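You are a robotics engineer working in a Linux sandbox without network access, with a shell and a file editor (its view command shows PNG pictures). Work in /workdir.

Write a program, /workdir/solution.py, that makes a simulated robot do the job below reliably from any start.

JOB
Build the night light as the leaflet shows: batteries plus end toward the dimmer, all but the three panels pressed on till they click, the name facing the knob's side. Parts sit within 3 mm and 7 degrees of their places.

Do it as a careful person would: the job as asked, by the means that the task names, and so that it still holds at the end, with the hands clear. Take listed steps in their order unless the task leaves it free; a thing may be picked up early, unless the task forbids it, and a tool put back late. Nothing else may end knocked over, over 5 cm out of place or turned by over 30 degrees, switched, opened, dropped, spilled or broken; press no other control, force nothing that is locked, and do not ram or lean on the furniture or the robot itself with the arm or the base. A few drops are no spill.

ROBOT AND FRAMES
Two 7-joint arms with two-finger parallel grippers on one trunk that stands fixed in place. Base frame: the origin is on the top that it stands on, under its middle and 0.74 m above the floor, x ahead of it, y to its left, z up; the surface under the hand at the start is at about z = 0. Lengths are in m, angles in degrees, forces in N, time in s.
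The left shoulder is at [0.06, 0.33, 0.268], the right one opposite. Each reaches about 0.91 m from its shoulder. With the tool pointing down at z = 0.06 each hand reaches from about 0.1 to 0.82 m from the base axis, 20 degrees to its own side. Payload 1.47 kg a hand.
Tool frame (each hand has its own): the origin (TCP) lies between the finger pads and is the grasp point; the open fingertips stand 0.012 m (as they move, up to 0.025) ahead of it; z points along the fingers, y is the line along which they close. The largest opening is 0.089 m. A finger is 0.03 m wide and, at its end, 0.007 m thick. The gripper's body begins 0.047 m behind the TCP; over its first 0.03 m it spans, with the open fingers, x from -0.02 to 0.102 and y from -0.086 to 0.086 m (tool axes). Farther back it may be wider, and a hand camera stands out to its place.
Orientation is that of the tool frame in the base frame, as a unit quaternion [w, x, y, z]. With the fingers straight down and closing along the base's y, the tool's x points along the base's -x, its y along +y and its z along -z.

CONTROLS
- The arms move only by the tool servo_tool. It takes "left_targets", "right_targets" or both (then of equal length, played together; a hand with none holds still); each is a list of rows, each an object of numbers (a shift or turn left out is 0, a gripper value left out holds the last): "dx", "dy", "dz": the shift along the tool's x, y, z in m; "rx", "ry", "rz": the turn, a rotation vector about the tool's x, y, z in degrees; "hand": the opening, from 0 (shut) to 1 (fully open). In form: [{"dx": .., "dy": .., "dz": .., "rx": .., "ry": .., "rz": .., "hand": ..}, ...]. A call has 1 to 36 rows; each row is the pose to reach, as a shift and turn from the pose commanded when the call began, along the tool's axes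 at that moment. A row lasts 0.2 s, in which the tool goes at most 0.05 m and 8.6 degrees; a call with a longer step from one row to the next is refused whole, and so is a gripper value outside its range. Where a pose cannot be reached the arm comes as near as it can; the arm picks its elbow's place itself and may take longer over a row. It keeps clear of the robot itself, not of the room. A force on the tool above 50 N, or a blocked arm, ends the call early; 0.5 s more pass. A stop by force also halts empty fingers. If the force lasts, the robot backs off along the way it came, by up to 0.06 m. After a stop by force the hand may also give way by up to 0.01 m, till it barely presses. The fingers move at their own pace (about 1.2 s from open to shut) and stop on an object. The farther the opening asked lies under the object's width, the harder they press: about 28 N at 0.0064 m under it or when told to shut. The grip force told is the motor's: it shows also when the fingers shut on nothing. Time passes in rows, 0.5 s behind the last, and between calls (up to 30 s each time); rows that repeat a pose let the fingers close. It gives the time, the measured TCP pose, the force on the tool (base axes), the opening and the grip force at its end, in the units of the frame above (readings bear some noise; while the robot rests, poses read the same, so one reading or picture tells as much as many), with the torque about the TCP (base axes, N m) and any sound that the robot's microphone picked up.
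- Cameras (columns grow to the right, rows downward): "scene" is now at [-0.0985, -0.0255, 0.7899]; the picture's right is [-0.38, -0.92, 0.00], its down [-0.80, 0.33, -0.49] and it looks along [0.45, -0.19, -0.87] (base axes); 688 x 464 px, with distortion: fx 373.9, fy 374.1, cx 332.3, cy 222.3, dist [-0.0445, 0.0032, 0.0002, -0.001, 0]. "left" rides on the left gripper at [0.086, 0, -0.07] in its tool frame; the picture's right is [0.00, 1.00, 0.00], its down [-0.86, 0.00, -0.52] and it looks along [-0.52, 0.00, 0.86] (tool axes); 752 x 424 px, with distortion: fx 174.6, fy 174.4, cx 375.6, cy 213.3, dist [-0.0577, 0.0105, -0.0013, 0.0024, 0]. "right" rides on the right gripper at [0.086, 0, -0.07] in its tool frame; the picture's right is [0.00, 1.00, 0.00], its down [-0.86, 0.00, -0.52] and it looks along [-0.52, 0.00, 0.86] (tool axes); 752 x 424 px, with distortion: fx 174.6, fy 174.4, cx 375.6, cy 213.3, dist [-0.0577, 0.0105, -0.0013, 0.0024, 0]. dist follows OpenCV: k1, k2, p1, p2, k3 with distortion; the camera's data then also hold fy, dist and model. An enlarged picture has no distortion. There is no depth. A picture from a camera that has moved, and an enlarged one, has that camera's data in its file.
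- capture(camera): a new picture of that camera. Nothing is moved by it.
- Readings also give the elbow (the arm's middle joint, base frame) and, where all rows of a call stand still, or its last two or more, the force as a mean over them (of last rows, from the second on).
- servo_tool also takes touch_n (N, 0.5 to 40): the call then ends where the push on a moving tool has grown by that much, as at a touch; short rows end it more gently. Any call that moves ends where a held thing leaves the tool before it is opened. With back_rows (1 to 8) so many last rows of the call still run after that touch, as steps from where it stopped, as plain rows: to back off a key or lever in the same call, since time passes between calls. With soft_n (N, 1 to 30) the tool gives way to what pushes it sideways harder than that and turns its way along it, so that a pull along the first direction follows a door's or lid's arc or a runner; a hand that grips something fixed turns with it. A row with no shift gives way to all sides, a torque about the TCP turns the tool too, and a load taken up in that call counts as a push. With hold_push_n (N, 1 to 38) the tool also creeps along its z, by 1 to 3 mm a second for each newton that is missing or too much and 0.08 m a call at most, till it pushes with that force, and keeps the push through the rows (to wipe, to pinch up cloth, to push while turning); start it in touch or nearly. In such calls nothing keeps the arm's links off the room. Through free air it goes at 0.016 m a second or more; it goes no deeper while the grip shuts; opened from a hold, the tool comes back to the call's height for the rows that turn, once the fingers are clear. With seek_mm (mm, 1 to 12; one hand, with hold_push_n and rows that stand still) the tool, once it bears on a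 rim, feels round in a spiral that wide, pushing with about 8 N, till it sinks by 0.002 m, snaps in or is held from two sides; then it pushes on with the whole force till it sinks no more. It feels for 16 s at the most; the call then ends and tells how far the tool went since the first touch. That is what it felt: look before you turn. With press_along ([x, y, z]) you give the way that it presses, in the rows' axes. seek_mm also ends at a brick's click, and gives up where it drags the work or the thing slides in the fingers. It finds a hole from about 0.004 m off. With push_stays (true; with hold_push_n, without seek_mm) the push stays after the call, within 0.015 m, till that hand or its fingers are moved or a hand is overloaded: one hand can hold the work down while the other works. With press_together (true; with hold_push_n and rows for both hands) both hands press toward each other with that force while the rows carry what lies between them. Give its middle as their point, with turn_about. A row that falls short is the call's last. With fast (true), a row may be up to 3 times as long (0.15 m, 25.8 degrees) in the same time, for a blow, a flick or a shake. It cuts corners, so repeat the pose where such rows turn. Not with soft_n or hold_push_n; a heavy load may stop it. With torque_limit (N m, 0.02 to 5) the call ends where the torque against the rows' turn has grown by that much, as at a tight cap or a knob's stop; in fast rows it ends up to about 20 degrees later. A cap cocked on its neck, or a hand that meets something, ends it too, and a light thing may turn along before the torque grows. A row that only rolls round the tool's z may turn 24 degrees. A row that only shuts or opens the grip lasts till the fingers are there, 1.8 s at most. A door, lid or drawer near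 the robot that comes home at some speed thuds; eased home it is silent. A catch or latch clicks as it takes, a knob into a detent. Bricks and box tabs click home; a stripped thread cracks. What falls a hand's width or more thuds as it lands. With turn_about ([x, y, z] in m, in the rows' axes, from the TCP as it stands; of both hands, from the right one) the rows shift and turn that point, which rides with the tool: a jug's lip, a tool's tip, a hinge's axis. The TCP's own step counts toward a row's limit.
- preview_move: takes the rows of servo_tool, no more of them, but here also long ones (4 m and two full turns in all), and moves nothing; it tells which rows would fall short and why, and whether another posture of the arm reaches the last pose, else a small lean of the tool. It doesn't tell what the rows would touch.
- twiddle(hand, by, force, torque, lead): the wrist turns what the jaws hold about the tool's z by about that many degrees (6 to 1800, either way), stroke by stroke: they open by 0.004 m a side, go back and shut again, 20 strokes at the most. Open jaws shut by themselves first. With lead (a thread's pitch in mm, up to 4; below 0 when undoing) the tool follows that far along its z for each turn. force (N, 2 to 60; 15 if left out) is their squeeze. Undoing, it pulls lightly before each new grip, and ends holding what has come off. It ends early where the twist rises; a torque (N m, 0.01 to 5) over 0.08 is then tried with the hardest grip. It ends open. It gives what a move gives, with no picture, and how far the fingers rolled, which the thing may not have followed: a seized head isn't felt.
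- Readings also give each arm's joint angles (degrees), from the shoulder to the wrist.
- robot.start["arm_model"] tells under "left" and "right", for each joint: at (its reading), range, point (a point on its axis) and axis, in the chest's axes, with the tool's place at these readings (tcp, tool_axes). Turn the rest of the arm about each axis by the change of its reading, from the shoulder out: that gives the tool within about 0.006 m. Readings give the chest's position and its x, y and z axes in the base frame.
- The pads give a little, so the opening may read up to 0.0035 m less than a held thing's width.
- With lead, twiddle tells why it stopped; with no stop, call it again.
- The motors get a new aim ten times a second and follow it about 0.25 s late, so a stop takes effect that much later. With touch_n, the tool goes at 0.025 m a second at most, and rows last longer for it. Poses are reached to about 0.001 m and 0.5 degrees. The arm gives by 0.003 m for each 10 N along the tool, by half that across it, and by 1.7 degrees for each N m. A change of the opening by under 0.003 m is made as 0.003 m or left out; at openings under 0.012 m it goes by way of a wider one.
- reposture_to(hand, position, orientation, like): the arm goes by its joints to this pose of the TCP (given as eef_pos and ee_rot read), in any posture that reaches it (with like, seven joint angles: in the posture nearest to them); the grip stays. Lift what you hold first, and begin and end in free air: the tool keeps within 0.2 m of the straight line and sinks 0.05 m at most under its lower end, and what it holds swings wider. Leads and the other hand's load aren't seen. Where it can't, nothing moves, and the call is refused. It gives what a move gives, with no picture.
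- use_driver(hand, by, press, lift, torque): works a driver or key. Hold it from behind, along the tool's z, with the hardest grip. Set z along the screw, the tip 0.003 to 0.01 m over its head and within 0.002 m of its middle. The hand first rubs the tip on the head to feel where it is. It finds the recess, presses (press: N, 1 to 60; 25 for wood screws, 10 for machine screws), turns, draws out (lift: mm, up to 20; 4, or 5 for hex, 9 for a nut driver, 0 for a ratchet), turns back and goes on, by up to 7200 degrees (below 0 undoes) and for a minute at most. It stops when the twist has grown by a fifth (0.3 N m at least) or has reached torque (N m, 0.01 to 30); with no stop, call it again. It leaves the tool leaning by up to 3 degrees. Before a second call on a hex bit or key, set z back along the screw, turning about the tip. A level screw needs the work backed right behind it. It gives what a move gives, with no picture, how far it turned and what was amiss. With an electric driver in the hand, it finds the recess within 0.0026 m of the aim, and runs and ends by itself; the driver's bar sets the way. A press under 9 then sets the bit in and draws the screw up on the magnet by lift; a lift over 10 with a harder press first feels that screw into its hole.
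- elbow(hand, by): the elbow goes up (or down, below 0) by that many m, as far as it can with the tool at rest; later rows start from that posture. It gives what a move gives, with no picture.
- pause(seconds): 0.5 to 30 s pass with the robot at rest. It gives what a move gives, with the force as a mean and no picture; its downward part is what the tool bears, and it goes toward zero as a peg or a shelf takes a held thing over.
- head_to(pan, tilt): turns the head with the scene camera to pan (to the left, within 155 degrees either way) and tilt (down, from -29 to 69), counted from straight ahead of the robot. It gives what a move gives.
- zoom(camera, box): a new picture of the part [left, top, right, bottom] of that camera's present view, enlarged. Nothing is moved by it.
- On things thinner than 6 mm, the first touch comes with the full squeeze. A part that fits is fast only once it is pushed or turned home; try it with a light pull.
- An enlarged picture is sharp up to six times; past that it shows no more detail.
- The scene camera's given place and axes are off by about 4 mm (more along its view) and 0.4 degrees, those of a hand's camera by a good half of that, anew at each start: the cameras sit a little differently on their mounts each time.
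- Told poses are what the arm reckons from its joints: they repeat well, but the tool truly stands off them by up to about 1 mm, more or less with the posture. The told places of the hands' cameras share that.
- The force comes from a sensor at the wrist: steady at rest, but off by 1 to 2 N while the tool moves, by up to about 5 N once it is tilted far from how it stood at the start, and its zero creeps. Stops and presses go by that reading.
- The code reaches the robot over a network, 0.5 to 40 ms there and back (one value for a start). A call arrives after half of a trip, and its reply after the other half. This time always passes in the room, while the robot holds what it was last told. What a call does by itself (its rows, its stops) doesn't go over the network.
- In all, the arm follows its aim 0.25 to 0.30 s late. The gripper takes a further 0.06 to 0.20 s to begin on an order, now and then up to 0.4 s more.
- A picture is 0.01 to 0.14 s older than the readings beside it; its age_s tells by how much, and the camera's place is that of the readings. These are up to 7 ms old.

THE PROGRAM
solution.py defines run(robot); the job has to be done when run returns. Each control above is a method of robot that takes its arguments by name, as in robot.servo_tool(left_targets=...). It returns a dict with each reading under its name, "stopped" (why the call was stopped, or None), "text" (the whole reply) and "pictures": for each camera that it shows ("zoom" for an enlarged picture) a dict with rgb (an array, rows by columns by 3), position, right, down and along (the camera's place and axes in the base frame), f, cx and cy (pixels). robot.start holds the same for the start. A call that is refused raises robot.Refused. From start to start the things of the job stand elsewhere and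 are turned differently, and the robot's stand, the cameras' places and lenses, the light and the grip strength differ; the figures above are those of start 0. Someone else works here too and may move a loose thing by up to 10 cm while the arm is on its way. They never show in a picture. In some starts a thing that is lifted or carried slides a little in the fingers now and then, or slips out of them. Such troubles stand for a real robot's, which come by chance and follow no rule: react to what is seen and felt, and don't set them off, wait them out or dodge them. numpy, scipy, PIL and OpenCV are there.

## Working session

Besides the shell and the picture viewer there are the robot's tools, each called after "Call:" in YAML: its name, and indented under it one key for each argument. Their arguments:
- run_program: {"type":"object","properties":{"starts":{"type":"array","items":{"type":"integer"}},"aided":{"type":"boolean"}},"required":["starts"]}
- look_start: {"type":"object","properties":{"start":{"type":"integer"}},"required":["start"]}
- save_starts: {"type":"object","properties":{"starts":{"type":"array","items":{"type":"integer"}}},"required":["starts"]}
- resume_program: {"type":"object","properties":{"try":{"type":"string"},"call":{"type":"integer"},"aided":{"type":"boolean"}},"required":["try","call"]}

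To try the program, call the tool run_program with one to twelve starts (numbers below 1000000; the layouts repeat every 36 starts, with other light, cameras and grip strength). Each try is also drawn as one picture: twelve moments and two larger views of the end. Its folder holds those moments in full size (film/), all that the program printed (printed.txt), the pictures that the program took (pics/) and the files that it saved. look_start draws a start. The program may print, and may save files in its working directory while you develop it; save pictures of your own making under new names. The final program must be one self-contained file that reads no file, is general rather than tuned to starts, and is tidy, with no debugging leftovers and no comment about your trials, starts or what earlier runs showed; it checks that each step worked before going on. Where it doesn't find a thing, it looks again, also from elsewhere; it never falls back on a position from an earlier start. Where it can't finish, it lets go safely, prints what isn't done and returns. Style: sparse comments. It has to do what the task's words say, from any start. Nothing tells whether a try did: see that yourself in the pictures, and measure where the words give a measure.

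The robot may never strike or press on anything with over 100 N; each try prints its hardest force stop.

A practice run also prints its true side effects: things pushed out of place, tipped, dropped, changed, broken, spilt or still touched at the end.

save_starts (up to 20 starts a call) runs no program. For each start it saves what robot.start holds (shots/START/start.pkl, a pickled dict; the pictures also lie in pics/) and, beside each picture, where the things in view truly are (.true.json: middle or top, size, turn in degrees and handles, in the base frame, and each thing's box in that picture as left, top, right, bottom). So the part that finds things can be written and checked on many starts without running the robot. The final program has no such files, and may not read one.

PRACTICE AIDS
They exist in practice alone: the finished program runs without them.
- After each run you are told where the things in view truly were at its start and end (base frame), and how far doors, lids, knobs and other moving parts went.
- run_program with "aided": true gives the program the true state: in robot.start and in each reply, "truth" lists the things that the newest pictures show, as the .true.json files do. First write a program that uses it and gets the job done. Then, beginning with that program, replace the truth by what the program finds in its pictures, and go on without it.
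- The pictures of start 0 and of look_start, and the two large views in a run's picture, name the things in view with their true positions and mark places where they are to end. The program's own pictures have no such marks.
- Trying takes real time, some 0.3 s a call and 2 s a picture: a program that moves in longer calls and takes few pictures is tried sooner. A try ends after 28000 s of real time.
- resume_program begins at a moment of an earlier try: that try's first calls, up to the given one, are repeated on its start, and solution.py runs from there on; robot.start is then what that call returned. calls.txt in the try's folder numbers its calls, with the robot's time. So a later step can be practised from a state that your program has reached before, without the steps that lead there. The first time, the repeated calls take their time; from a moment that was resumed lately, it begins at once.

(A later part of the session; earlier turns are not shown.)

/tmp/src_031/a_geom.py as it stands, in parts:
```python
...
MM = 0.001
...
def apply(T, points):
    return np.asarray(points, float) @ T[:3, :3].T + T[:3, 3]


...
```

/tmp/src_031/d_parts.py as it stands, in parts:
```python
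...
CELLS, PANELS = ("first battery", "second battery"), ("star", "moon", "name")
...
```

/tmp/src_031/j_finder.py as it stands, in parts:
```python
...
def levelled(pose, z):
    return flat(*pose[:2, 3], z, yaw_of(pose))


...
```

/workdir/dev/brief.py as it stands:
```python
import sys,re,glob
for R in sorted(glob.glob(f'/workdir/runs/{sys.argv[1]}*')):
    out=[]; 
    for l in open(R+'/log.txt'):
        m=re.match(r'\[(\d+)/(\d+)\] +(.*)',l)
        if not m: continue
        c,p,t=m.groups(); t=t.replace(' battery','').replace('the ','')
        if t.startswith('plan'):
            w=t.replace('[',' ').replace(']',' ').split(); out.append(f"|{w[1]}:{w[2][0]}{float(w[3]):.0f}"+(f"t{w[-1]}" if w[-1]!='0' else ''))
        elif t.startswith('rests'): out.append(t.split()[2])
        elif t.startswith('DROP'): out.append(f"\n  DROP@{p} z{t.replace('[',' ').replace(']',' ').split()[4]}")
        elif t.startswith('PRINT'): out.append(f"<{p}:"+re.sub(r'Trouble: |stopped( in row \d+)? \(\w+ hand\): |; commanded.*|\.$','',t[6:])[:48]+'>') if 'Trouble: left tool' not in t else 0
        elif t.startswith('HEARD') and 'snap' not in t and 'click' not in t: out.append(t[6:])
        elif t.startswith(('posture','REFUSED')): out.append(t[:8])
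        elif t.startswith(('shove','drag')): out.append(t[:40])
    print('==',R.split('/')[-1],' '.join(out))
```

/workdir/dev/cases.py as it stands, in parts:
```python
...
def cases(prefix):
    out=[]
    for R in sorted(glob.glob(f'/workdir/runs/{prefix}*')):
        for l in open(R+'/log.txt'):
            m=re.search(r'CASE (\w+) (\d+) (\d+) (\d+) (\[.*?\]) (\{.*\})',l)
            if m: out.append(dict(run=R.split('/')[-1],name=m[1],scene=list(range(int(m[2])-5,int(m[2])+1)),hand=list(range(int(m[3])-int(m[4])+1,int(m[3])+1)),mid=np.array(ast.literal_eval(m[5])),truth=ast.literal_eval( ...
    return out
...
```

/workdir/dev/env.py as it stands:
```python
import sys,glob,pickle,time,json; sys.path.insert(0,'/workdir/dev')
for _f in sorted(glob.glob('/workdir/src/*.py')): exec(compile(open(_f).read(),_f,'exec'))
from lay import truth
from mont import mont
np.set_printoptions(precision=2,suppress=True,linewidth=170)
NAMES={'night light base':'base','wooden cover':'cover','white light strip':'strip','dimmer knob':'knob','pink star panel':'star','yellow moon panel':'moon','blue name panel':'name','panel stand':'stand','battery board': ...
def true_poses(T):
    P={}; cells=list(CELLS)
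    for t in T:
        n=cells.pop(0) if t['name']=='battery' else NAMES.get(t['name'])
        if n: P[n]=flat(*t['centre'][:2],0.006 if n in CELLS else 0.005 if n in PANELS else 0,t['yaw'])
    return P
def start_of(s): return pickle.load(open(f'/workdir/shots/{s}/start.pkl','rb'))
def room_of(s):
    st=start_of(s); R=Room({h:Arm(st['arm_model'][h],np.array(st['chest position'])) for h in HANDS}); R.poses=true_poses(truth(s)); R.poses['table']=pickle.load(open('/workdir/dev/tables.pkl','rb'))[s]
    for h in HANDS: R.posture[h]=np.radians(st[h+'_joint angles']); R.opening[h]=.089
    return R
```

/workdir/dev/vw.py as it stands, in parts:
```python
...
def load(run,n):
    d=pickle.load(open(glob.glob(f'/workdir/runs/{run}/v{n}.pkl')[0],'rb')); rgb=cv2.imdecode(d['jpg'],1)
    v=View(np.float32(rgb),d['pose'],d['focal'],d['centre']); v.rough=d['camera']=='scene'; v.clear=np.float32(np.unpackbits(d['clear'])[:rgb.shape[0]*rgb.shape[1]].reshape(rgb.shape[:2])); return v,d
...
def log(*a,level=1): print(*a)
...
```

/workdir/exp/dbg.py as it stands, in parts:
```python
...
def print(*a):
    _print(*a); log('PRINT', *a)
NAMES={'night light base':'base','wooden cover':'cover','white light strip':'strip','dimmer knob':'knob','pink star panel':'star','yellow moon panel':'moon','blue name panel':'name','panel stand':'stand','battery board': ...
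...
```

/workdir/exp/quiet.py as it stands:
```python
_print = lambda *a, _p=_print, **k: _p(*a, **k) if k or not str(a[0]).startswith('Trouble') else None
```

Call:
run_program:
  starts: [1,7,16,19,24]
  aided: true

```text
start 1: the program ran to its end; ended at 381 s after 267 calls; force stops 0; side effects: none; picture: runs/032_start1/film.png
truly, at the start (base frame, m): night light base middle [0.308, -0.261, 0.026], turned -162.0 degrees; yellow moon panel middle [0.37, -0.478, 0.046], turned -83.0 degrees; blue name panel middle [0.381, -0.572, 0.06], turned -83.0 degrees; pink star panel middle [0.361, -0.403, 0.046], turned -83.0 degrees; battery middle [0.165, -0.097, 0.013], turned -117.0 degrees; battery middle [0.209, -0.12, 0.013], turned -117.0 degrees; white light strip middle [0.4, 0.039, 0.007], turned 174.0 degrees; wooden cover middle [0.099, -0.501, 0.018], turned -147.0 degrees; dimmer knob middle [0.067, -0.068, 0.009], turned -136.0 degrees; panel stand middle [0.372, -0.498, 0.009], turned -83.0 degrees; leaflet middle [0.593, -0.27, 0.133], turned -82.0 degrees; battery board middle [0.186, -0.108, 0.005], turned -117.0 degrees
truly, at the end (base frame, m): night light base middle [0.308, -0.26, 0.026], turned -162.0 degrees; yellow moon panel middle [0.37, -0.478, 0.046], turned -83.0 degrees; blue name panel middle [0.381, -0.572, 0.06], turned -83.0 degrees; pink star panel middle [0.361, -0.403, 0.046], turned -83.0 degrees; battery middle [0.165, -0.097, 0.013], turned -117.0 degrees; battery middle [0.209, -0.12, 0.013], turned -117.0 degrees; white light strip middle [0.312, -0.272, 0.024], turned 18.0 degrees; wooden cover middle [0.308, -0.26, 0.026], turned -162.0 degrees; dimmer knob middle [0.067, -0.068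, 0.009], turned -136.0 degrees
The night light is built.

start 7: the program ran to its end; ended at 460 s after 330 calls; force stops 0; side effects: none; picture: runs/032_start7/film.png
truly, at the start (base frame, m): night light base middle [0.229, -0.222, 0.026], turned -69.0 degrees; yellow moon panel middle [0.351, -0.316, 0.046], turned -93.0 degrees; blue name panel middle [0.347, -0.411, 0.06], turned -93.0 degrees; pink star panel middle [0.354, -0.241, 0.046], turned -93.0 degrees; battery middle [0.122, 0.029, 0.013], turned -91.0 degrees; battery middle [0.172, 0.028, 0.013], turned -91.0 degrees; white light strip middle [0.32, 0.061, 0.007], turned -67.0 degrees; wooden cover middle [0.196, -0.462, 0.018], turned -53.0 degrees; dimmer knob middle [0.307, -0.071, 0.009], turned -97.0 degrees; leaflet middle [0.509, -0.263, 0.133], turned -91.0 degrees; panel stand middle [0.35, -0.336, 0.009], turned -93.0 degrees; pillar candle middle [0.6, -0.75, 0.055], turned -83.0 degrees; battery board middle [0.146, 0.029, 0.005], turned -91.0 degrees
truly, at the end (base frame, m): night light base middle [0.229, -0.222, 0.026], turned -69.0 degrees; yellow moon panel middle [0.351, -0.316, 0.046], turned -93.0 degrees; blue name panel middle [0.347, -0.411, 0.06], turned -93.0 degrees; pink star panel middle [0.354, -0.241, 0.046], turned -93.0 degrees; battery middle [0.122, 0.029, 0.013], turned -91.0 degrees; battery middle [0.172, 0.028, 0.013], turned -91.0 degrees; white light strip middle [0.241, -0.217, 0.024], turned 111.0 degrees; wooden cover middle [0.229, -0.222, 0.026], turned -69.0 degrees; dimmer knob middle [0.307, -0.071, 0.009], turned -97.0 degrees
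solution.py:1648: RuntimeWarning: invalid value encountered in arccos
  log('   recognise', name, len(starts), sorted({f'{o[2].score:.2f}/{o[2].count}/z{o[1][2, 3] * 1e3:.0f}/t{np.degrees(np.arccos(min(1, o[1][2, 2]))):.0f}' for o in options})[::-1][:5], level=2)
The night light is built.

start 16: the program ran to its end; ended at 597 s after 406 calls; force stops 0; side effects: none; picture: runs/032_start16/film.png
truly, at the start (base frame, m): night light base middle [0.201, -0.081, 0.026], turned 20.0 degrees; yellow moon panel middle [0.368, -0.271, 0.046], turned -91.0 degrees; blue name panel middle [0.366, -0.366, 0.06], turned -91.0 degrees; pink star panel middle [0.37, -0.196, 0.046], turned -91.0 degrees; battery middle [0.143, 0.08, 0.013], turned -58.0 degrees; battery middle [0.186, 0.107, 0.013], turned -58.0 degrees; white light strip middle [0.348, 0.104, 0.007], turned 124.0 degrees; wooden cover middle [0.195, -0.268, 0.018], turned 117.0 degrees; dimmer knob middle [0.201, 0.226, 0.009], turned -139.0 degrees; leaflet middle [0.546, -0.162, 0.133], turned -80.0 degrees; panel stand middle [0.367, -0.291, 0.009], turned -91.0 degrees; battery board middle [0.164, 0.093, 0.005], turned -58.0 degrees
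truly, at the end (base frame, m): night light base middle [0.201, -0.081, 0.026], turned 20.0 degrees; yellow moon panel middle [0.368, -0.27, 0.046], turned -91.0 degrees; blue name panel middle [0.366, -0.366, 0.06], turned -91.0 degrees; pink star panel middle [0.373, -0.183, 0.049], turned -90.0 degrees; battery middle [0.143, 0.08, 0.013], turned -58.0 degrees; battery middle [0.186, 0.107, 0.013], turned -58.0 degrees; white light strip middle [0.197, -0.069, 0.024], turned 20.0 degrees; wooden cover middle [0.201, -0.081, 0.026], turned 20.0 degrees; dimmer knob middle [0.201, 0.226, 0.009], turned -139.0 degrees
The night light is built.

start 19: the program ran to its end; ended at 291 s after 221 calls; force stops 0; side effects: none; picture: runs/032_start19/film.png
truly, at the start (base frame, m): night light base middle [0.378, 0.093, 0.026], turned -92.0 degrees; yellow moon panel middle [0.351, -0.235, 0.046], turned -104.0 degrees; blue name panel middle [0.328, -0.327, 0.06], turned -104.0 degrees; pink star panel middle [0.37, -0.163, 0.046], turned -104.0 degrees; battery middle [0.118, 0.143, 0.013], turned -93.0 degrees; battery middle [0.168, 0.14, 0.013], turned -93.0 degrees; white light strip middle [0.202, 0.459, 0.007], turned 158.0 degrees; wooden cover middle [0.219, -0.047, 0.018], turned -97.0 degrees; dimmer knob middle [0.244, 0.252, 0.009], turned 164.0 degrees; leaflet middle [0.548, 0.064, 0.133], turned -93.0 degrees; stock carton middle [0.65, 0.59, 0.04], turned -97.0 degrees; panel stand middle [0.346, -0.255, 0.009], turned -104.0 degrees
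truly, at the end (base frame, m): night light base middle [0.378, 0.093, 0.026], turned -92.0 degrees; yellow moon panel middle [0.351, -0.235, 0.046], turned -104.0 degrees; blue name panel middle [0.328, -0.327, 0.06], turned -104.0 degrees; pink star panel middle [0.37, -0.163, 0.046], turned -104.0 degrees; battery middle [0.118, 0.143, 0.013], turned -93.0 degrees; battery middle [0.168, 0.14, 0.013], turned -93.0 degrees; white light strip middle [0.391, 0.093, 0.024], turned 88.0 degrees; wooden cover middle [0.378, 0.093, 0.026], turned -92.0 degrees; dimmer knob middle [0.244, 0.252, 0.009], turned 164.0 degrees
The night light is built.

start 24: the program ran to its end; ended at 553 s after 395 calls; force stops 0; side effects: none; picture: runs/032_start24/film.png
truly, at the start (base frame, m): night light base middle [0.265, -0.146, 0.026], turned 104.0 degrees; yellow moon panel middle [0.438, -0.426, 0.046], turned -108.0 degrees; blue name panel middle [0.409, -0.517, 0.06], turned -108.0 degrees; pink star panel middle [0.461, -0.355, 0.046], turned -108.0 degrees; battery middle [0.25, 0.022, 0.013], turned -95.0 degrees; battery middle [0.3, 0.018, 0.013], turned -95.0 degrees; white light strip middle [0.399, -0.075, 0.007], turned 78.0 degrees; wooden cover middle [0.19, -0.393, 0.018], turned -82.0 degrees; dimmer knob middle [0.372, 0.035, 0.009], turned 131.0 degrees; panel stand middle [0.432, -0.445, 0.009], turned -108.0 degrees; leaflet middle [0.625, -0.275, 0.133], turned -88.0 degrees; battery board middle [0.274, 0.02, 0.005], turned -95.0 degrees; pillar candle middle [0.65, -0.75, 0.055], turned -83.0 degrees
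truly, at the end (base frame, m): night light base middle [0.264, -0.146, 0.026], turned 104.0 degrees; yellow moon panel middle [0.438, -0.426, 0.046], turned -108.0 degrees; blue name panel middle [0.409, -0.517, 0.06], turned -108.0 degrees; pink star panel middle [0.461, -0.355, 0.046], turned -108.0 degrees; battery middle [0.25, 0.022, 0.013], turned -95.0 degrees; battery middle [0.3, 0.018, 0.013], turned -95.0 degrees; white light strip middle [0.252, -0.15, 0.024], turned -75.0 degrees; wooden cover middle [0.264, -0.146, 0.026], turned 105.0 degrees; dimmer knob middle [0.372, 0.035, 0.009], turned 131.0 degrees
The night light is built.
```

```bash
cd /workdir; python3 dev/brief.py 032 | sed 's/<[0-9]*:The night light is built>//' | tr -d '\n' | sed 's/==/\n==/g'; echo; grep -h "made\|OTHER" runs/032*/log.txt | cut -c1-130
```

```text
== 032_start1 |strip:l19   DROP@12 z0.16 thud |strip:l20 1.0 0.2 |cover:r-0t30   DROP@31 z0.16 |cover:r15 1.1 -0.5 
== 032_start16 |strip:r19 REFUSED    DROP@11 z0.17 thud |strip:r-8t90 0.3 |strip:r-11t45 1.7 |strip:l19 1.1 0.1 |cover:l14   DROP@37 z0.16 |cover:r-7t45 -1.2 |cover:l-10t45 0.2 |cover:r19 1.1 -0.4 
== 032_start19 |strip:l12 <13:held thing left tool> |strip:l7t15 1.4 0.3 |cover:l19 <32:held thing left tool> |cover:l19 1.3 0.2 
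== 032_start24 |strip:l19   DROP@12 z0.16 |strip:l-11t35 -0.3 |strip:r-6t45 0.4 |strip:l19 1.0 -0.2 |cover:r10t30   DROP@35 z0.16 |cover:r-11t90 1.9 |cover:r-7t45 1.1 |cover:l19 1.0 0.0 
== 032_start7 |strip:l19   DROP@12 z0.16 thud |strip:r-7t45 0.0 |strip:l-7t45 0.1 |strip:l19 1.5 0.8 |cover:r6t30   DROP@35 z0.16 |cover:r4t15 0.9 0.8 
[65/15]   made strip [ 352.9 -106.     0. ] -24.2 err [-0.1 -0.1 -0.2] -0.2 tilt 0
[183/34]   made cover [ 192.2 -509.3    0. ] -77.2 err [-0.9 -0.7  0. ] -0.2 tilt 0
[194/37]   made cover [ 191.6 -509.6    0. ] -77.0 err [-0.7 -1.2  0. ] 0.0 tilt 0
[58/14]   made strip [317.6  66.7   7. ] 128.5 err [0.1 0.9 0. ] -179.5 tilt 90
[70/17]   made strip [316.9  66.7   7. ] 128.6 err [0.5 1.5 0. ] -179.4 tilt 90
[251/40]   made cover [ 288.6 -220.5   74.4] -149.3 err [-0.7 -0.1 -0.7] -0.3 tilt 154
[55/16]   made strip [204.5 443.2   0. ] -30.0 err [ 0.8 -0.4 -0.2] 180.0 tilt 0
[148/35]   made cover [218.5 -46.6  -0.5] -96.6 err [ 0.8 -0.4 -0.5] 0.4 tilt 0
[60/15]   made strip [ 381.4 -145.3   13.2] -44.8
[236/38]   made cover [ 164.2 -240.5   29. ] -52.2 err [-1.  -0.5  0. ] 179.8 tilt 90
[247/41]   made cover [ 163.8 -241.2   26.1] 127.7 err [ 0.7  1.3 -2.8] -0.3 tilt 90
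[60/15]   made strip [419.7  69.   13.2] 94.6
[236/38]   made cover [ 102.1 -483.4    0. ] -114.4 err [-0.6 -0.2  0. ] -0.4 tilt 0
[248/41]   made cover [ 102.2 -483.6    0. ] -114.4 err [-0.5  0.   0. ] -0.4 tilt 0
```

```bash
cd /workdir && sed -i "s/np.degrees(np.arccos(min(1, o\[1\]\[2, 2\])))/lean_of(o[1])/" src/j_finder.py && grep -n "def lean_of" -A3 src/*.py && python3 dev/build.py exp/dbg.py exp/quiet.py && rm -rf runs/02[0-35-6]_* && du -sh runs
```

```text
src/a_geom.py:82:def lean_of(T):
src/a_geom.py-83-    """Degrees between the z axis and the vertical, up or down."""
src/a_geom.py-84-    return float(np.degrees(np.arccos(min(abs(T[2, 2]), 1.0))))
4.2G	runs
```

Call:
run_program:
  starts: [112,113,114,115,116,117,118,119,120,121,122,123]
  aided: true

```text
start 112: the program ran to its end; ended at 593 s after 522 calls; force stops 0; side effects: none; picture: runs/033_start112/film.png
truly, at the start (base frame, m): night light base middle [0.333, -0.176, 0.026], turned 153.0 degrees; yellow moon panel middle [0.444, -0.424, 0.046], turned -106.0 degrees; blue name panel middle [0.418, -0.516, 0.06], turned -106.0 degrees; pink star panel middle [0.465, -0.352, 0.046], turned -106.0 degrees; battery middle [0.26, 0.029, 0.013], turned -102.0 degrees; battery middle [0.309, 0.019, 0.013], turned -102.0 degrees; white light strip middle [0.404, 0.104, 0.007], turned -64.0 degrees; wooden cover middle [0.234, -0.38, 0.018], turned -59.0 degrees; dimmer knob middle [0.191, -0.164, 0.009], turned -79.0 degrees; panel stand middle [0.439, -0.443, 0.009], turned -106.0 degrees; battery board middle [0.283, 0.025, 0.005], turned -102.0 degrees; leaflet middle [0.631, -0.309, 0.133], turned -89.0 degrees; pillar candle middle [0.65, -0.75, 0.055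], turned -83.0 degrees
truly, at the end (base frame, m): night light base middle [0.332, -0.176, 0.026], turned 154.0 degrees; yellow moon panel middle [0.383, -0.216, 0.073], turned 154.0 degrees; blue name panel middle [0.327, -0.188, 0.087], turned 153.0 degrees; pink star panel middle [0.269, -0.159, 0.073], turned 154.0 degrees; battery middle [0.335, -0.165, 0.025], turned 153.0 degrees; battery middle [0.391, -0.193, 0.025], turned 153.0 degrees; white light strip middle [0.326, -0.188, 0.024], turned -26.0 degrees; wooden cover middle [0.332, -0.176, 0.026], turned 154.0 degrees; dimmer knob middle [0.276, -0.136, 0.053], turned -49.0 degrees
The night light is built.

start 113: the program ran to its end; ended at 661 s after 573 calls; force stops 0; side effects: none; picture: runs/033_start113/film.png
truly, at the start (base frame, m): night light base middle [0.348, 0.013, 0.026], turned 145.0 degrees; yellow moon panel middle [0.389, -0.204, 0.046], turned -90.0 degrees; blue name panel middle [0.389, -0.299, 0.06], turned -90.0 degrees; pink star panel middle [0.39, -0.129, 0.046], turned -90.0 degrees; battery middle [0.112, 0.132, 0.013], turned -84.0 degrees; battery middle [0.161, 0.137, 0.013], turned -84.0 degrees; white light strip middle [0.362, 0.196, 0.007], turned 156.0 degrees; wooden cover middle [0.144, -0.121, 0.018], turned -93.0 degrees; dimmer knob middle [0.137, 0.054, 0.009], turned 80.0 degrees; panel stand middle [0.389, -0.224, 0.009], turned -90.0 degrees; leaflet middle [0.58, -0.024, 0.133], turned -93.0 degrees; battery board middle [0.135, 0.134, 0.005], turned -84.0 degrees; stock carton middle [0.6, 0.54, 0.04], turned -97.0 degrees
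truly, at the end (base frame, m): night light base middle [0.346, 0.014, 0.026], turned 145.0 degrees; yellow moon panel middle [0.392, -0.034, 0.073], turned 145.0 degrees; blue name panel middle [0.339, 0.003, 0.087], turned 145.0 degrees; pink star panel middle [0.287, 0.039, 0.073], turned 145.0 degrees; white light strip middle [0.339, 0.003, 0.024], turned 145.0 degrees; wooden cover middle [0.346, 0.014, 0.026], turned 145.0 degrees; dimmer knob middle [0.297, 0.062, 0.053], turned -136.0 degrees
The night light is built.

start 114: the program ran to its end; ended at 606 s after 532 calls; force stops 0; side effects: none; picture: runs/033_start114/film.png
truly, at the start (base frame, m): night light base middle [0.393, -0.121, 0.026], turned -82.0 degrees; yellow moon panel middle [0.406, -0.432, 0.046], turned -80.0 degrees; blue name panel middle [0.423, -0.526, 0.06], turned -80.0 degrees; pink star panel middle [0.394, -0.358, 0.046], turned -80.0 degrees; battery middle [0.242, -0.079, 0.013], turned -98.0 degrees; battery middle [0.292, -0.086, 0.013], turned -98.0 degrees; white light strip middle [0.276, -0.232, 0.007], turned 67.0 degrees; wooden cover middle [0.217, -0.429, 0.018], turned 104.0 degrees; dimmer knob middle [0.29, 0.074, 0.009], turned 152.0 degrees; leaflet middle [0.596, -0.106, 0.133], turned -90.0 degrees; panel stand middle [0.41, -0.452, 0.009], turned -80.0 degrees; battery board middle [0.266, -0.082, 0.005], turned -98.0 degrees; pillar candle middle [0.65, -0.75, 0.055], turned -83.0 degrees
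truly, at the end (base frame, m): night light base middle [0.391, -0.121, 0.026], turned -82.0 degrees; yellow moon panel middle [0.395, -0.056, 0.073], turned -81.0 degrees; blue name panel middle [0.404, -0.118, 0.087], turned -82.0 degrees; pink star panel middle [0.413, -0.182, 0.073], turned -82.0 degrees; battery middle [0.371, -0.063, 0.024], turned -81.0 degrees; white light strip middle [0.404, -0.119, 0.024], turned 98.0 degrees; wooden cover middle [0.391, -0.121, 0.026], turned -82.0 degrees; dimmer knob middle [0.39, -0.19, 0.053], turned -177.0 degrees
The night light is built.

start 115: the program ran to its end; ended at 627 s after 547 calls; force stops 0; side effects: none; picture: runs/033_start115/film.png
truly, at the start (base frame, m): night light base middle [0.229, -0.222, 0.026], turned -69.0 degrees; yellow moon panel middle [0.351, -0.316, 0.046], turned -93.0 degrees; blue name panel middle [0.347, -0.411, 0.06], turned -93.0 degrees; pink star panel middle [0.354, -0.241, 0.046], turned -93.0 degrees; battery middle [0.122, 0.029, 0.013], turned -91.0 degrees; battery middle [0.172, 0.028, 0.013], turned -91.0 degrees; white light strip middle [0.32, 0.061, 0.007], turned -67.0 degrees; wooden cover middle [0.196, -0.462, 0.018], turned -53.0 degrees; dimmer knob middle [0.307, -0.071, 0.009], turned -97.0 degrees; panel stand middle [0.35, -0.336, 0.009], turned -93.0 degrees; leaflet middle [0.509, -0.263, 0.133], turned -91.0 degrees; battery board middle [0.146, 0.029, 0.005], turned -91.0 degrees
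truly, at the end (base frame, m): night light base middle [0.228, -0.222, 0.026], turned -69.0 degrees; yellow moon panel middle [0.217, -0.157, 0.073], turned -69.0 degrees; blue name panel middle [0.24, -0.217, 0.087], turned -69.0 degrees; pink star panel middle [0.263, -0.276, 0.073], turned -69.0 degrees; white light strip middle [0.24, -0.217, 0.024], turned -69.0 degrees; wooden cover middle [0.228, -0.222, 0.026], turned -69.0 degrees; dimmer knob middle [0.243, -0.289, 0.053], turned -81.0 degrees
The night light is built.

start 116: the program ran to its end; ended at 1110 s after 905 calls; force stops 0; side effects: none; picture: runs/033_start116/film.png
truly, at the start (base frame, m): night light base middle [0.369, -0.09, 0.026], turned 11.0 degrees; yellow moon panel middle [0.428, -0.327, 0.046], turned -90.0 degrees; blue name panel middle [0.428, -0.422, 0.06], turned -90.0 degrees; pink star panel middle [0.429, -0.252, 0.046], turned -90.0 degrees; battery middle [0.153, 0.082, 0.013], turned -89.0 degrees; battery middle [0.203, 0.083, 0.013], turned -89.0 degrees; white light strip middle [0.382, 0.062, 0.007], turned 139.0 degrees; wooden cover middle [0.13, -0.143, 0.018], turned -44.0 degrees; dimmer knob middle [0.292, 0.199, 0.009], turned 26.0 degrees; leaflet middle [0.626, -0.107, 0.133], turned -95.0 degrees; panel stand middle [0.428, -0.347, 0.009], turned -90.0 degrees; battery board middle [0.177, 0.082, 0.005], turned -89.0 degrees
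truly, at the end (base frame, m): night light base middle [0.368, -0.09, 0.026], turned 11.0 degrees; yellow moon panel middle [0.303, -0.09, 0.073], turned 12.0 degrees; blue name panel middle [0.366, -0.077, 0.087], turned 12.0 degrees; pink star panel middle [0.428, -0.065, 0.073], turned 11.0 degrees; battery middle [0.311, -0.113, 0.024], turned 12.0 degrees; battery middle [0.372, -0.1, 0.024], turned 11.0 degrees; white light strip middle [0.366, -0.077, 0.024], turned -168.0 degrees; wooden cover middle [0.368, -0.09, 0.026], turned 11.0 degrees; dimmer knob middle [0.437, -0.087, 0.053], turned 2.0 degrees
The night light is built.

start 117: the program ran to its end; ended at 632 s after 524 calls; force stops 0; side effects: none; picture: runs/033_start117/film.png
truly, at the start (base frame, m): night light base middle [0.253, -0.063, 0.026], turned 12.0 degrees; yellow moon panel middle [0.346, -0.349, 0.046], turned -98.0 degrees; blue name panel middle [0.333, -0.443, 0.06], turned -98.0 degrees; pink star panel middle [0.356, -0.275, 0.046], turned -98.0 degrees; battery middle [0.148, 0.063, 0.013], turned -98.0 degrees; battery middle [0.198, 0.056, 0.013], turned -98.0 degrees; white light strip middle [0.171, 0.233, 0.007], turned -134.0 degrees; wooden cover middle [0.209, -0.246, 0.018], turned 79.0 degrees; dimmer knob middle [0.413, 0.037, 0.009], turned 10.0 degrees; leaflet middle [0.554, -0.061, 0.133], turned -89.0 degrees; panel stand middle [0.343, -0.369, 0.009], turned -98.0 degrees; stock carton middle [0.6, 0.44, 0.04], turned -97.0 degrees; battery board middle [0.172, 0.06, 0.005], turned -98.0 degrees
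truly, at the end (base frame, m): night light base middle [0.251, -0.063, 0.026], turned 12.0 degrees; yellow moon panel middle [0.186, -0.064, 0.073], turned 12.0 degrees; blue name panel middle [0.248, -0.051, 0.087], turned 12.0 degrees; pink star panel middle [0.311, -0.037, 0.073], turned 12.0 degrees; wooden cover middle [0.251, -0.063, 0.026], turned 12.0 degrees; dimmer knob middle [0.32, -0.06, 0.053], turned -98.0 degrees
The night light is built.

start 118: the program ran to its end; ended at 708 s after 563 calls; force stops 0; side effects: none; picture: runs/033_start118/film.png
truly, at the start (base frame, m): night light base middle [0.204, -0.263, 0.026], turned -102.0 degrees; yellow moon panel middle [0.346, -0.493, 0.046], turned -95.0 degrees; blue name panel middle [0.338, -0.587, 0.06], turned -95.0 degrees; pink star panel middle [0.353, -0.418, 0.046], turned -95.0 degrees; battery middle [0.252, -0.095, 0.013], turned -72.0 degrees; battery middle [0.3, -0.079, 0.013], turned -72.0 degrees; white light strip middle [0.368, -0.263, 0.007], turned 99.0 degrees; wooden cover middle [0.16, -0.487, 0.018], turned -41.0 degrees; dimmer knob middle [0.276, 0.01, 0.009], turned 57.0 degrees; leaflet middle [0.609, -0.299, 0.133], turned -98.0 degrees; battery board middle [0.275, -0.088, 0.005], turned -72.0 degrees; panel stand middle [0.345, -0.513, 0.009], turned -95.0 degrees
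truly, at the end (base frame, m): night light base middle [0.204, -0.264, 0.026], turned -102.0 degrees; yellow moon panel middle [0.229, -0.203, 0.073], turned -101.0 degrees; blue name panel middle [0.217, -0.266, 0.087], turned -101.0 degrees; pink star panel middle [0.204, -0.33, 0.073], turned -101.0 degrees; battery middle [0.193, -0.264, 0.024], turned -102.0 degrees; battery middle [0.205, -0.203, 0.024], turned -102.0 degrees; white light strip middle [0.217, -0.267, 0.024], turned 79.0 degrees; wooden cover middle [0.204, -0.264, 0.026], turned -101.0 degrees; dimmer knob middle [0.18, -0.328, 0.053], turned 102.0 degrees
The night light is built.

start 119: the program ran to its end; ended at 1287 s after 911 calls; force stops 1, the hardest at 50 N; side effects: none; picture: runs/033_start119/film.png
truly, at the start (base frame, m): night light base middle [0.305, -0.246, 0.026], turned -85.0 degrees; yellow moon panel middle [0.406, -0.34, 0.046], turned -97.0 degrees; blue name panel middle [0.394, -0.434, 0.06], turned -97.0 degrees; pink star panel middle [0.415, -0.265, 0.046], turned -97.0 degrees; battery middle [0.313, -0.046, 0.013], turned -79.0 degrees; battery middle [0.362, -0.037, 0.013], turned -79.0 degrees; white light strip middle [0.474, -0.1, 0.007], turned -94.0 degrees; wooden cover middle [0.205, -0.457, 0.018], turned -49.0 degrees; dimmer knob middle [0.208, -0.171, 0.009], turned 37.0 degrees; leaflet middle [0.642, -0.14, 0.133], turned -90.0 degrees; battery board middle [0.336, -0.042, 0.005], turned -79.0 degrees; panel stand middle [0.403, -0.36, 0.009], turned -97.0 degrees; pillar candle middle [0.65, -0.75, 0.055], turned -83.0 degrees
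truly, at the end (base frame, m): night light base middle [0.305, -0.247, 0.026], turned -85.0 degrees; yellow moon panel middle [0.406, -0.34, 0.046], turned -97.0 degrees; blue name panel middle [0.394, -0.434, 0.06], turned -97.0 degrees; pink star panel middle [0.415, -0.265, 0.046], turned -97.0 degrees; battery middle [0.306, -0.195, 0.02], turned 134.0 degrees; battery middle [0.362, -0.037, 0.013], turned -79.0 degrees; white light strip middle [0.474, -0.1, 0.007], turned -94.0 degrees; wooden cover middle [0.205, -0.457, 0.018], turned -49.0 degrees; dimmer knob middle [0.208, -0.171, 0.009], turned 37.0 degrees
Not done: first battery, second battery, strip, cover, knob, star, moon, name.

start 120: the program ran to its end; ended at 377 s after 311 calls; force stops 0; side effects: none; picture: runs/033_start120/film.png
truly, at the start (base frame, m): night light base middle [0.124, -0.172, 0.026], turned -88.0 degrees; yellow moon panel middle [0.311, -0.351, 0.046], turned -109.0 degrees; blue name panel middle [0.28, -0.441, 0.06], turned -109.0 degrees; pink star panel middle [0.336, -0.281, 0.046], turned -109.0 degrees; battery middle [0.226, 0.019, 0.013], turned -91.0 degrees; battery middle [0.276, 0.018, 0.013], turned -91.0 degrees; white light strip middle [0.431, 0.153, 0.007], turned 72.0 degrees; wooden cover middle [0.303, -0.143, 0.018], turned -169.0 degrees; dimmer knob middle [0.148, 0.145, 0.009], turned 163.0 degrees; leaflet middle [0.591, -0.218, 0.133], turned -90.0 degrees; panel stand middle [0.305, -0.37, 0.009], turned -109.0 degrees; battery board middle [0.25, 0.018, 0.005], turned -91.0 degrees
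truly, at the end (base frame, m): night light base middle [0.123, -0.17, 0.026], turned -88.0 degrees; yellow moon panel middle [0.311, -0.351, 0.046], turned -109.0 degrees; blue name panel middle [0.28, -0.441, 0.06], turned -109.0 degrees; pink star panel middle [0.336, -0.281, 0.046], turned -109.0 degrees; battery middle [0.404, -0.02, 0.007], turned 0.0 degrees; battery middle [0.11, -0.111, 0.024], turned -88.0 degrees; white light strip middle [0.431, 0.153, 0.007], turned 72.0 degrees; wooden cover middle [0.303, -0.143, 0.018], turned -169.0 degrees; dimmer knob middle [0.148, 0.145, 0.009], turned 163.0 degrees
Not done: second battery, strip, cover, knob, star, moon, name.

start 121: the program ran to its end; ended at 676 s after 564 calls; force stops 0; side effects: none; picture: runs/033_start121/film.png
truly, at the start (base frame, m): night light base middle [0.237, -0.179, 0.026], turned 143.0 degrees; yellow moon panel middle [0.416, -0.13, 0.046], turned -55.0 degrees; blue name panel middle [0.47, -0.208, 0.06], turned -55.0 degrees; pink star panel middle [0.374, -0.068, 0.046], turned -55.0 degrees; battery middle [0.138, -0.033, 0.013], turned -52.0 degrees; battery middle [0.177, -0.002, 0.013], turned -52.0 degrees; white light strip middle [0.277, 0.029, 0.007], turned 110.0 degrees; wooden cover middle [0.347, -0.389, 0.018], turned -82.0 degrees; dimmer knob middle [0.134, -0.248, 0.009], turned -125.0 degrees; leaflet middle [0.575, 0.032, 0.133], turned -47.0 degrees; panel stand middle [0.427, -0.146, 0.009], turned -55.0 degrees; battery board middle [0.156, -0.018, 0.005], turned -52.0 degrees
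truly, at the end (base frame, m): night light base middle [0.237, -0.18, 0.026], turned 143.0 degrees; yellow moon panel middle [0.279, -0.228, 0.073], turned 143.0 degrees; blue name panel middle [0.229, -0.19, 0.087], turned 142.0 degrees; pink star panel middle [0.178, -0.152, 0.073], turned 143.0 degrees; battery middle [0.242, -0.17, 0.024], turned 143.0 degrees; battery middle [0.291, -0.207, 0.024], turned 143.0 degrees; white light strip middle [0.229, -0.19, 0.024], turned 143.0 degrees; wooden cover middle [0.237, -0.18, 0.026], turned 143.0 degrees; dimmer knob middle [0.189, -0.13, 0.053], turned -164.0 degrees
The night light is built.

start 122: the program ran to its end; ended at 602 s after 506 calls; force stops 0; side effects: none; picture: runs/033_start122/film.png
truly, at the start (base frame, m): night light base middle [0.314, -0.037, 0.026], turned -4.0 degrees; yellow moon panel middle [0.341, -0.204, 0.046], turned -81.0 degrees; blue name panel middle [0.356, -0.298, 0.06], turned -81.0 degrees; pink star panel middle [0.33, -0.13, 0.046], turned -81.0 degrees; battery middle [0.083, 0.165, 0.013], turned -74.0 degrees; battery middle [0.131, 0.179, 0.013], turned -74.0 degrees; white light strip middle [0.226, 0.338, 0.007], turned -72.0 degrees; wooden cover middle [0.079, -0.124, 0.018], turned 14.0 degrees; dimmer knob middle [0.339, 0.154, 0.009], turned -143.0 degrees; leaflet middle [0.539, 0.034, 0.133], turned -93.0 degrees; panel stand middle [0.344, -0.224, 0.009], turned -81.0 degrees; stock carton middle [0.6, 0.54, 0.04], turned -97.0 degrees
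truly, at the end (base frame, m): night light base middle [0.312, -0.038, 0.026], turned -4.0 degrees; yellow moon panel middle [0.249, -0.021, 0.073], turned -4.0 degrees; blue name panel middle [0.313, -0.025, 0.087], turned -4.0 degrees; pink star panel middle [0.376, -0.029, 0.073], turned -4.0 degrees; white light strip middle [0.313, -0.025, 0.024], turned 176.0 degrees; wooden cover middle [0.312, -0.038, 0.026], turned -4.0 degrees; dimmer knob middle [0.379, -0.053, 0.053], turned -146.0 degrees
The night light is built.

start 123: the program ran to its end; ended at 629 s after 534 calls; force stops 0; side effects: none; picture: runs/033_start123/film.png
truly, at the start (base frame, m): night light base middle [0.329, -0.105, 0.026], turned 179.0 degrees; yellow moon panel middle [0.421, -0.421, 0.046], turned -93.0 degrees; blue name panel middle [0.417, -0.515, 0.06], turned -93.0 degrees; pink star panel middle [0.425, -0.346, 0.046], turned -93.0 degrees; battery middle [0.209, 0.031, 0.013], turned -108.0 degrees; battery middle [0.257, 0.015, 0.013], turned -108.0 degrees; white light strip middle [0.214, 0.197, 0.007], turned -74.0 degrees; wooden cover middle [0.206, -0.266, 0.018], turned -49.0 degrees; dimmer knob middle [0.344, 0.143, 0.009], turned 1.0 degrees; battery board middle [0.232, 0.023, 0.005], turned -108.0 degrees; panel stand middle [0.42, -0.441, 0.009], turned -93.0 degrees; leaflet middle [0.6, -0.113, 0.133], turned -96.0 degrees
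truly, at the end (base frame, m): night light base middle [0.327, -0.105, 0.026], turned 179.0 degrees; yellow moon panel middle [0.39, -0.119, 0.073], turned 179.0 degrees; blue name panel middle [0.327, -0.117, 0.087], turned 179.0 degrees; pink star panel middle [0.262, -0.117, 0.073], turned 179.0 degrees; battery middle [0.325, -0.094, 0.024], turned 179.0 degrees; battery middle [0.387, -0.095, 0.024], turned 178.0 degrees; white light strip middle [0.327, -0.118, 0.024], turned 179.0 degrees; wooden cover middle [0.327, -0.105, 0.026], turned 179.0 degrees; dimmer knob middle [0.259, -0.092, 0.053], turned -1.0 degrees
The night light is built.
```

```bash
cd /workdir; python3 dev/brief.py 033 | sed 's/<[0-9]*:The night light is built>//' | grep "<\|REFUSED" | fold -w 3000
```

```text
== 033_start116 |first:r19 5.4 -0.1 |second:r19 5.4 0.1 |strip:r19 2.2 0.2 |cover:l19 4.2 3.6 3.5 3.4 3.4 3.4 3.3 9.9 3.2 3.2 10.1 <40:cover has not gone in> 0.9 -0.1 |knob:l14 0.0 0.5 -0.7 |star:r20 <56:held thing left tool> |star:s0 1.7 |star:s0 7.1 |star:s0 7.1 |star:s0 6.8 |star:l-21t90 <74:held thing left tool> |star:r-3t45 -0.2 0.4 |moon:r19 -0.1 11.3 0.1 |name:r19 3.2 -0.1 
== 033_start119 |first:r19 thud <13:held thing left tool> |first:s0 3.4 |first:s0 1.5 |first:s0 1.6 |first:s0 2.2 |first:s0 <28:force on tool passed its limit at 50 N (readings> |first:s0 1.2 |first:s0 0.7 |first:s0 0.6 |first:s0 0.9 |first:s0 0.7 |first:s0 1.7 |first:s0 1.5 |first:s0 1.1 |first:s0 0.9 |first:s0 1.0 |first:s0 1.4 |first:s0 0.9 |first:s0 1.6 |first:s0 1.2 |first:s0 1.2 |first:s0 0.9 |first:s0 1.5 |first:s0 1.2 |first:s0 0.7 |first:s0 1.0 |first:s0 0.9 |first:s0 1.1 |first:s0 1.0 <100:Not done: first, second, strip, cover, knob, sta>
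== 033_start120 |first:l19 5.1 0.2 |second:l15 11.1 10.9 10.9 8.3 11.0 8.1 8.6 10.9 10.8 8.9 10.9 <21:second has not gone in> 10.7 10.4 10.4 10.6 10.6 8.9 10.5 10.4 10.4 8.9 10.8 <24:second has not gone in> <25:second can be set down nowhere> <26:second can be set down nowhere> <27:second can be set down nowhere> <28:second can be set down nowhere> <29:second can be set down nowhere> 6.1 <29:Not done: second, strip, cover, knob, star, moon>
== 033_start121 |first:r18 5.7 0.0 |second:r15 5.4 0.8 |strip:l19 1.4 1.3 |cover:r16 <32:cover is not seen well from near> |cover:r16 <34:cover lies differently> |cover:r16 1.1 1.1 |knob:r-8t30 0.4 0.2 0.1 |star:r16 0.2 -0.1 |moon:r19 0.1 10.7 10.6 -0.1 |name:r18 0.2 -0.2 
```

```bash
cd /workdir && grep -v "recognise" runs/033_start120/log.txt | awk '/plan second/{f=1} f' | awk '/ down /{l=$0; next} /rests at/{print l; next} {print}' | cut -c1-140 | head -52
```

```text
[73/16] plan second battery left 15.4 [ 0.    0.   29.06] 0
[79/17]   spot second battery [226.3  19.3   6. ] -91.2 err [-0.3  0.3  0. ] -0.2 tilt 9
[83/18]    measure second battery 0.95 158 [-0.16 -0.08  0.81 -0.01  0.27 -0.08]
[83/18]    measure second battery 0.95 158 [ 0.05 -0.    0.77 -0.01  0.26 -0.  ]
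[83/18]   near second battery [226.2  19.5   6. ] -91.3 err [-0.5  0.2  0. ] -0.3 tilt 9
[87/18]    grip 0.0144
[91/19]    load second battery 0.84/42 [-0.91  0.09 -0.01 -0.09  0.95 -0.02]
[91/19]   load second battery [226.8  19.9 133.1] -90.9 err [-0.8 -0.2  0.1] 0.1 tilt 9
[97/20]   spot base [ 124.  -171.1    0. ] -88.3 err [ 0.1 -0. ] -0.3 tilt 0
[97/20]    measure base 0.96 188 [-0.01  0.02  0.06  0.01  0.16  0.01]
[100/21]    load second battery 0.86/32 [ 1.56 -0.13  0.05  0.13  2.47 -0.09]
[100/21]   load second battery [ 112.7 -169.8   50.6] -88.3 err [-2.9 -0.1  2.6] -0.3 tilt 6
[100/21]    measure base 0.99 84 [ 0.58 -0.22 -0.1  -0.04  0.14 -0.  ]
[100/21]   close base [ 123.8 -171.6    0. ] -88.3 err [ 0.6 -0.2] -0.3 tilt 0
[107/21]      down [-0.6 -0.3 11.1] [1.3 1.1 6.3] 1
[114/21]      down [-0.4 -0.1 10.9] [1.4 0.7 6.8] 1
[122/21]      down [-0.3 -0.4 10.9] [ 1.1 -0.4  6.5] 1
[131/21]      down [0.5 0.2 8.3] [0.4 0.6 6.8] 1
[137/21]      down [-1.  -0.4 11. ] [3.4 0.6 7.1] 1
[146/21]      down [ 0.2 -0.4  8.1] [ 2.2 -0.4  7.2] 1
[153/21]      down [-0.1  0.6  8.6] [0.3 0.1 6.8] 1
[159/21]      down [ 0.2  0.3 10.9] [ 1.2 -0.3  6. ] 1
[166/21]      down [ 0.5  0.  10.8] [1.6 0.3 6.1] 1
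[175/21]      down [-0.2 -0.2  8.9] [0.9 1.1 6.3] 1
[181/21]      down [ 0.4 -0.6 10.9] [3.5 0.4 7.4] 1
[183/21] PRINT Trouble: the second battery has not gone in.
[187/22]    load second battery 1.00/20 [-0.11  0.06 -0.   -0.06 -0.01  0.07]
[187/22]   load second battery [ 113.8 -175.9  133.4] -88.3 err [-2.1 -0.1  2.4] -0.3 tilt 9
[191/23]   spot base [ 123.7 -170.7    0. ] -88.3 err [-0.3 -0.2] -0.3 tilt 0
[191/23]    measure base 0.97 194 [ 0.   -0.   -0.01 -0.01  0.14  0.01]
[194/24]    load second battery 0.81/30 [ 0.38 -0.02  0.02  0.01  0.58 -0.15]
[194/24]   load second battery [ 112.9 -171.8   49.5] -88.2 err [-3.1 -0.   2.5] -0.2 tilt 8
[194/24]    measure base 0.96 79 [ 0.84 -0.03 -0.09 -0.06  0.02 -0.03]
[194/24]   close base [ 123.7 -171.6    0. ] -88.3 err [ 0.6 -0.3] -0.3 tilt 0
[201/24]      down [-0.6 -0.1 10.7] [1.8 1.  6.4] 1
[208/24]      down [ 0.1  0.1 10.4] [0.2 1.  7. ] 1
[215/24]      down [ 0.   0.2 10.4] [2.5 1.  8.1] 1
[222/24]      down [-0.3 -0.2 10.6] [2.1 0.7 9. ] 1
[230/24]      down [ 0.2 -1.  10.6] [ 3.5  0.8 11.4] 1
[238/24]      down [ 0.1 -0.2  8.9] [-1.2 -0.5  6.4] 1
[245/24]      down [-0.2 -0.2 10.5] [1.2 0.7 6.6] 1
[252/24]      down [-0.2 -0.3 10.4] [ 0.1 -0.7  6.8] 1
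[259/24]      down [ 0.5  0.1 10.4] [1.  1.  6.1] 1
[267/24]      down [0.1 0.2 8.9] [-0.5  0.6  6.6] 1
[274/24]      down [ 0.5 -0.  10.8] [2.8 0.  8. ] 1
[276/24] PRINT Trouble: the second battery has not gone in.
[280/25]    load second battery 0.86/19 [ 0.75  0.27 -0.01 -0.26  0.61  0.26]
[280/25]   load second battery [ 113.8 -174.3  133. ] -88.8 err [-3.6  0.8  3. ] 0.2 tilt 11
[282/26]    load second battery 0.95/18 [ 0.04 -0.19  0.    0.18 -0.56 -0.23]
[282/26]   load second battery [ 113.4 -174.5  133. ] -88.6 err [-3.5  0.5  3. ] 0.4 tilt 11
[284/27]    load second battery 0.94/17 [ 0.06 -0.04  0.    0.04 -0.24 -0.05]
[284/27]   load second battery [ 113.3 -174.6  133. ] -88.6 err [-3.4  0.4  3. ] 0.4 tilt 11
```

```bash
cd /workdir/dev && export OMP_NUM_THREADS=1 && python3 vw.py 033_start120 2 0.9 14 20 21 24
```

```text
(no output)
```

View /workdir/pics/m.png

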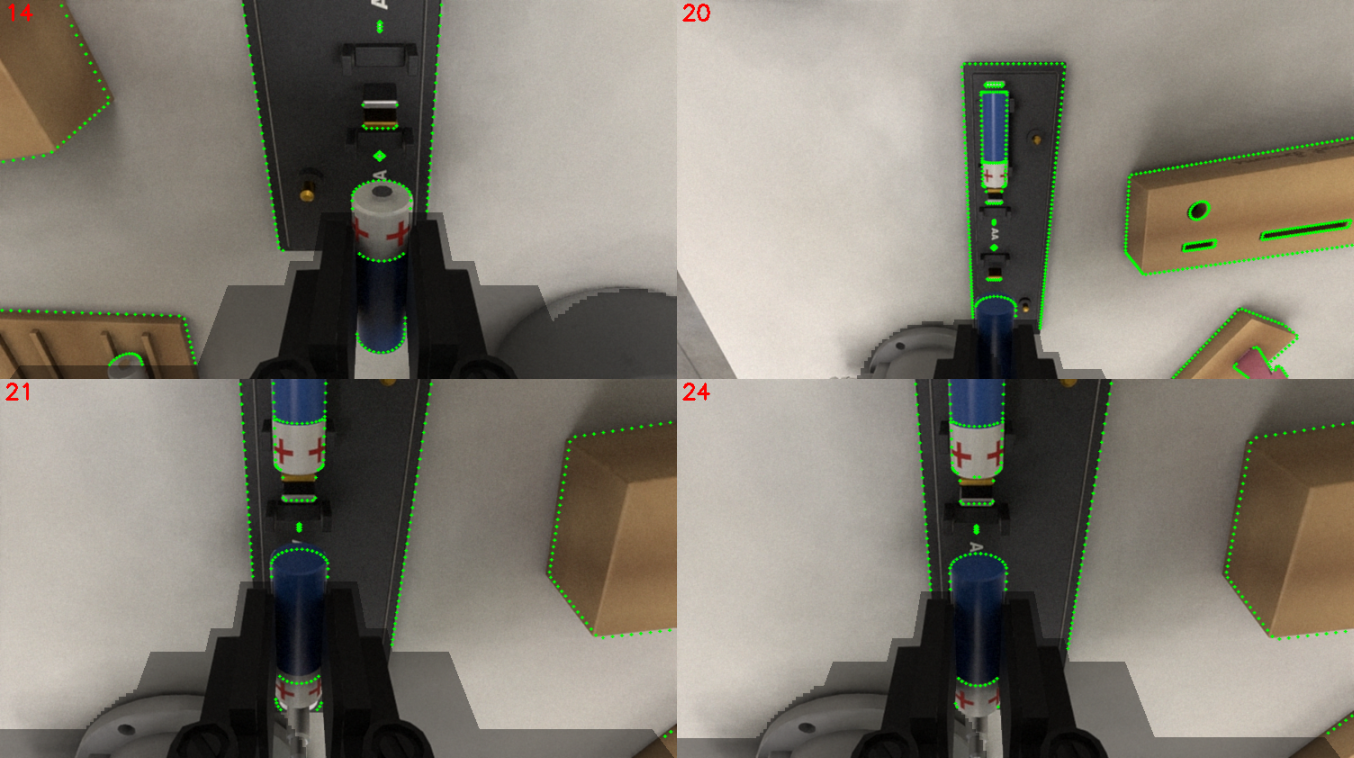

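```bash
cd /workdir/dev && cat > t_load.py <<'EOF'
# collects in-hand views with truth: cases.pkl = [(run, n, name, hand, load at pick, true middle, true yaw, tilt)]
from vw import *
import re
HALF = {'cover': 18, 'strip': 6.8, **dict.fromkeys(CELLS, 7)}
out=[]
for R in sorted(glob.glob('/workdir/runs/03[0-9]_*')):
    run=R.split('/')[-1]; first=None
    for l in open(R+'/log.txt'):
        m=re.match(r'\[(\d+)/(\d+)\] +(.*)',l)
        if not m: continue
        n,t=int(m[2]),m[3]
        if t.startswith('grip'): first=None; poked=0
        if t.startswith('rests'): poked=1
        k=re.match(r'load (first battery|second battery|strip|cover) \[.*err \[(.*)\] (\S+) tilt (\d+)',t)
        if not k: continue
        d=pickle.load(open(f'{R}/v{n}.pkl','rb')); hand=d['camera']; name,ld=d['load'][hand]
        if first is None: first=ld; nth=0
        P=d['tool'][hand]@first; mid=apply(P,[0,0,HALF[name]*MM])
        T=min([t for t in d['truth'] if NAMES.get(t['name'],t['name'])==(name if name not in CELLS else 'battery')],key=lambda t:np.linalg.norm(t['centre']-mid))
        e=(T['centre']-mid)@levelled(P,0)[:3,:3]*1e3
        out.append(dict(run=run,n=n,name=name,hand=hand,first=first,T=T,moved=e,old=np.array(k[2].split(),float),nth=nth,poked=poked)); nth+=1
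pickle.dump(out,open('loads.pkl','wb'))
for name in ('battery','strip','cover'):
    C=[c for c in out if name in c['name'] and not c['poked']]; E=np.array([c['moved'] for c in C]); still=E[:,2]>-1.3
    print(name,len(C),'still: moved',E[still].mean(0),E[still].std(0),'old err',np.array([c['old'] for c in C])[still].mean(0),np.array([c['old'] for c in C])[still].std(0))
    for c in C:
        if c['moved'][2]<=-1.3: print('  ',c['run'],c['n'],c['nth'],c['moved'].round(1),'tilt',c['T']['tilt'],'old err',c['old'])
EOF
export OMP_NUM_THREADS=1; python3 t_load.py
```

```text
battery 121 still: moved [-0.06  0.03  0.24] [0.77 0.47 0.38] old err [ 0.01  0.03 -0.22] [0.64 0.5  0.37]
   030_start10 22 1 [-0.6  0.9 -1.7] tilt 9 old err [-1.8 -0.9  1.7]
   030_start12 14 1 [-0.2 -0.6 -2.4] tilt 9 old err [2.6 0.6 2.3]
   033_start119 13 0 [-0.   0.9 -1.8] tilt 7 old err [-2.1 -0.6  1.7]
   033_start120 21 1 [ 0.9  0.1 -2.7] tilt 6 old err [-2.9 -0.1  2.6]
   033_start123 14 1 [-0.9  0.1 -1.4] tilt 9 old err [-1.4 -0.   1.4]
strip 68 still: moved [-0.27 -0.05 -0.04] [0.71 0.48 0.35] old err [ 0.25 -0.01 -0.01] [0.59 0.53 0.38]
   031_start100 28 1 [-0.1 -0.5 -1.8] tilt 0 old err [ 0.5  0.5 -0.8]
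cover 70 still: moved [-0.36  0.    0.08] [0.66 0.46 0.38] old err [ 0.42 -0.01 -0.5 ] [0.79 0.52 0.58]
   030_start22 38 1 [ 0.8  0.2 -7. ] tilt 7 old err [ 1.2 -0.1 -1.6]
   030_start26 40 1 [-1.1 -0.3 -7.2] tilt 1 old err [ 0.4  0.2 -1.1]
   031_start100 39 1 [-0.1  0.4 -2.8] tilt 1 old err [ 0.3 -0.4 -0.6]
   033_start116 40 1 [ 0.4  0.1 -2.4] tilt 1 old err [ 0.3 -0.1  2.3]
   033_start123 35 1 [-0.4  0.3 -4.8] tilt 3 old err [-0.9 -0.3 -1.3]
```

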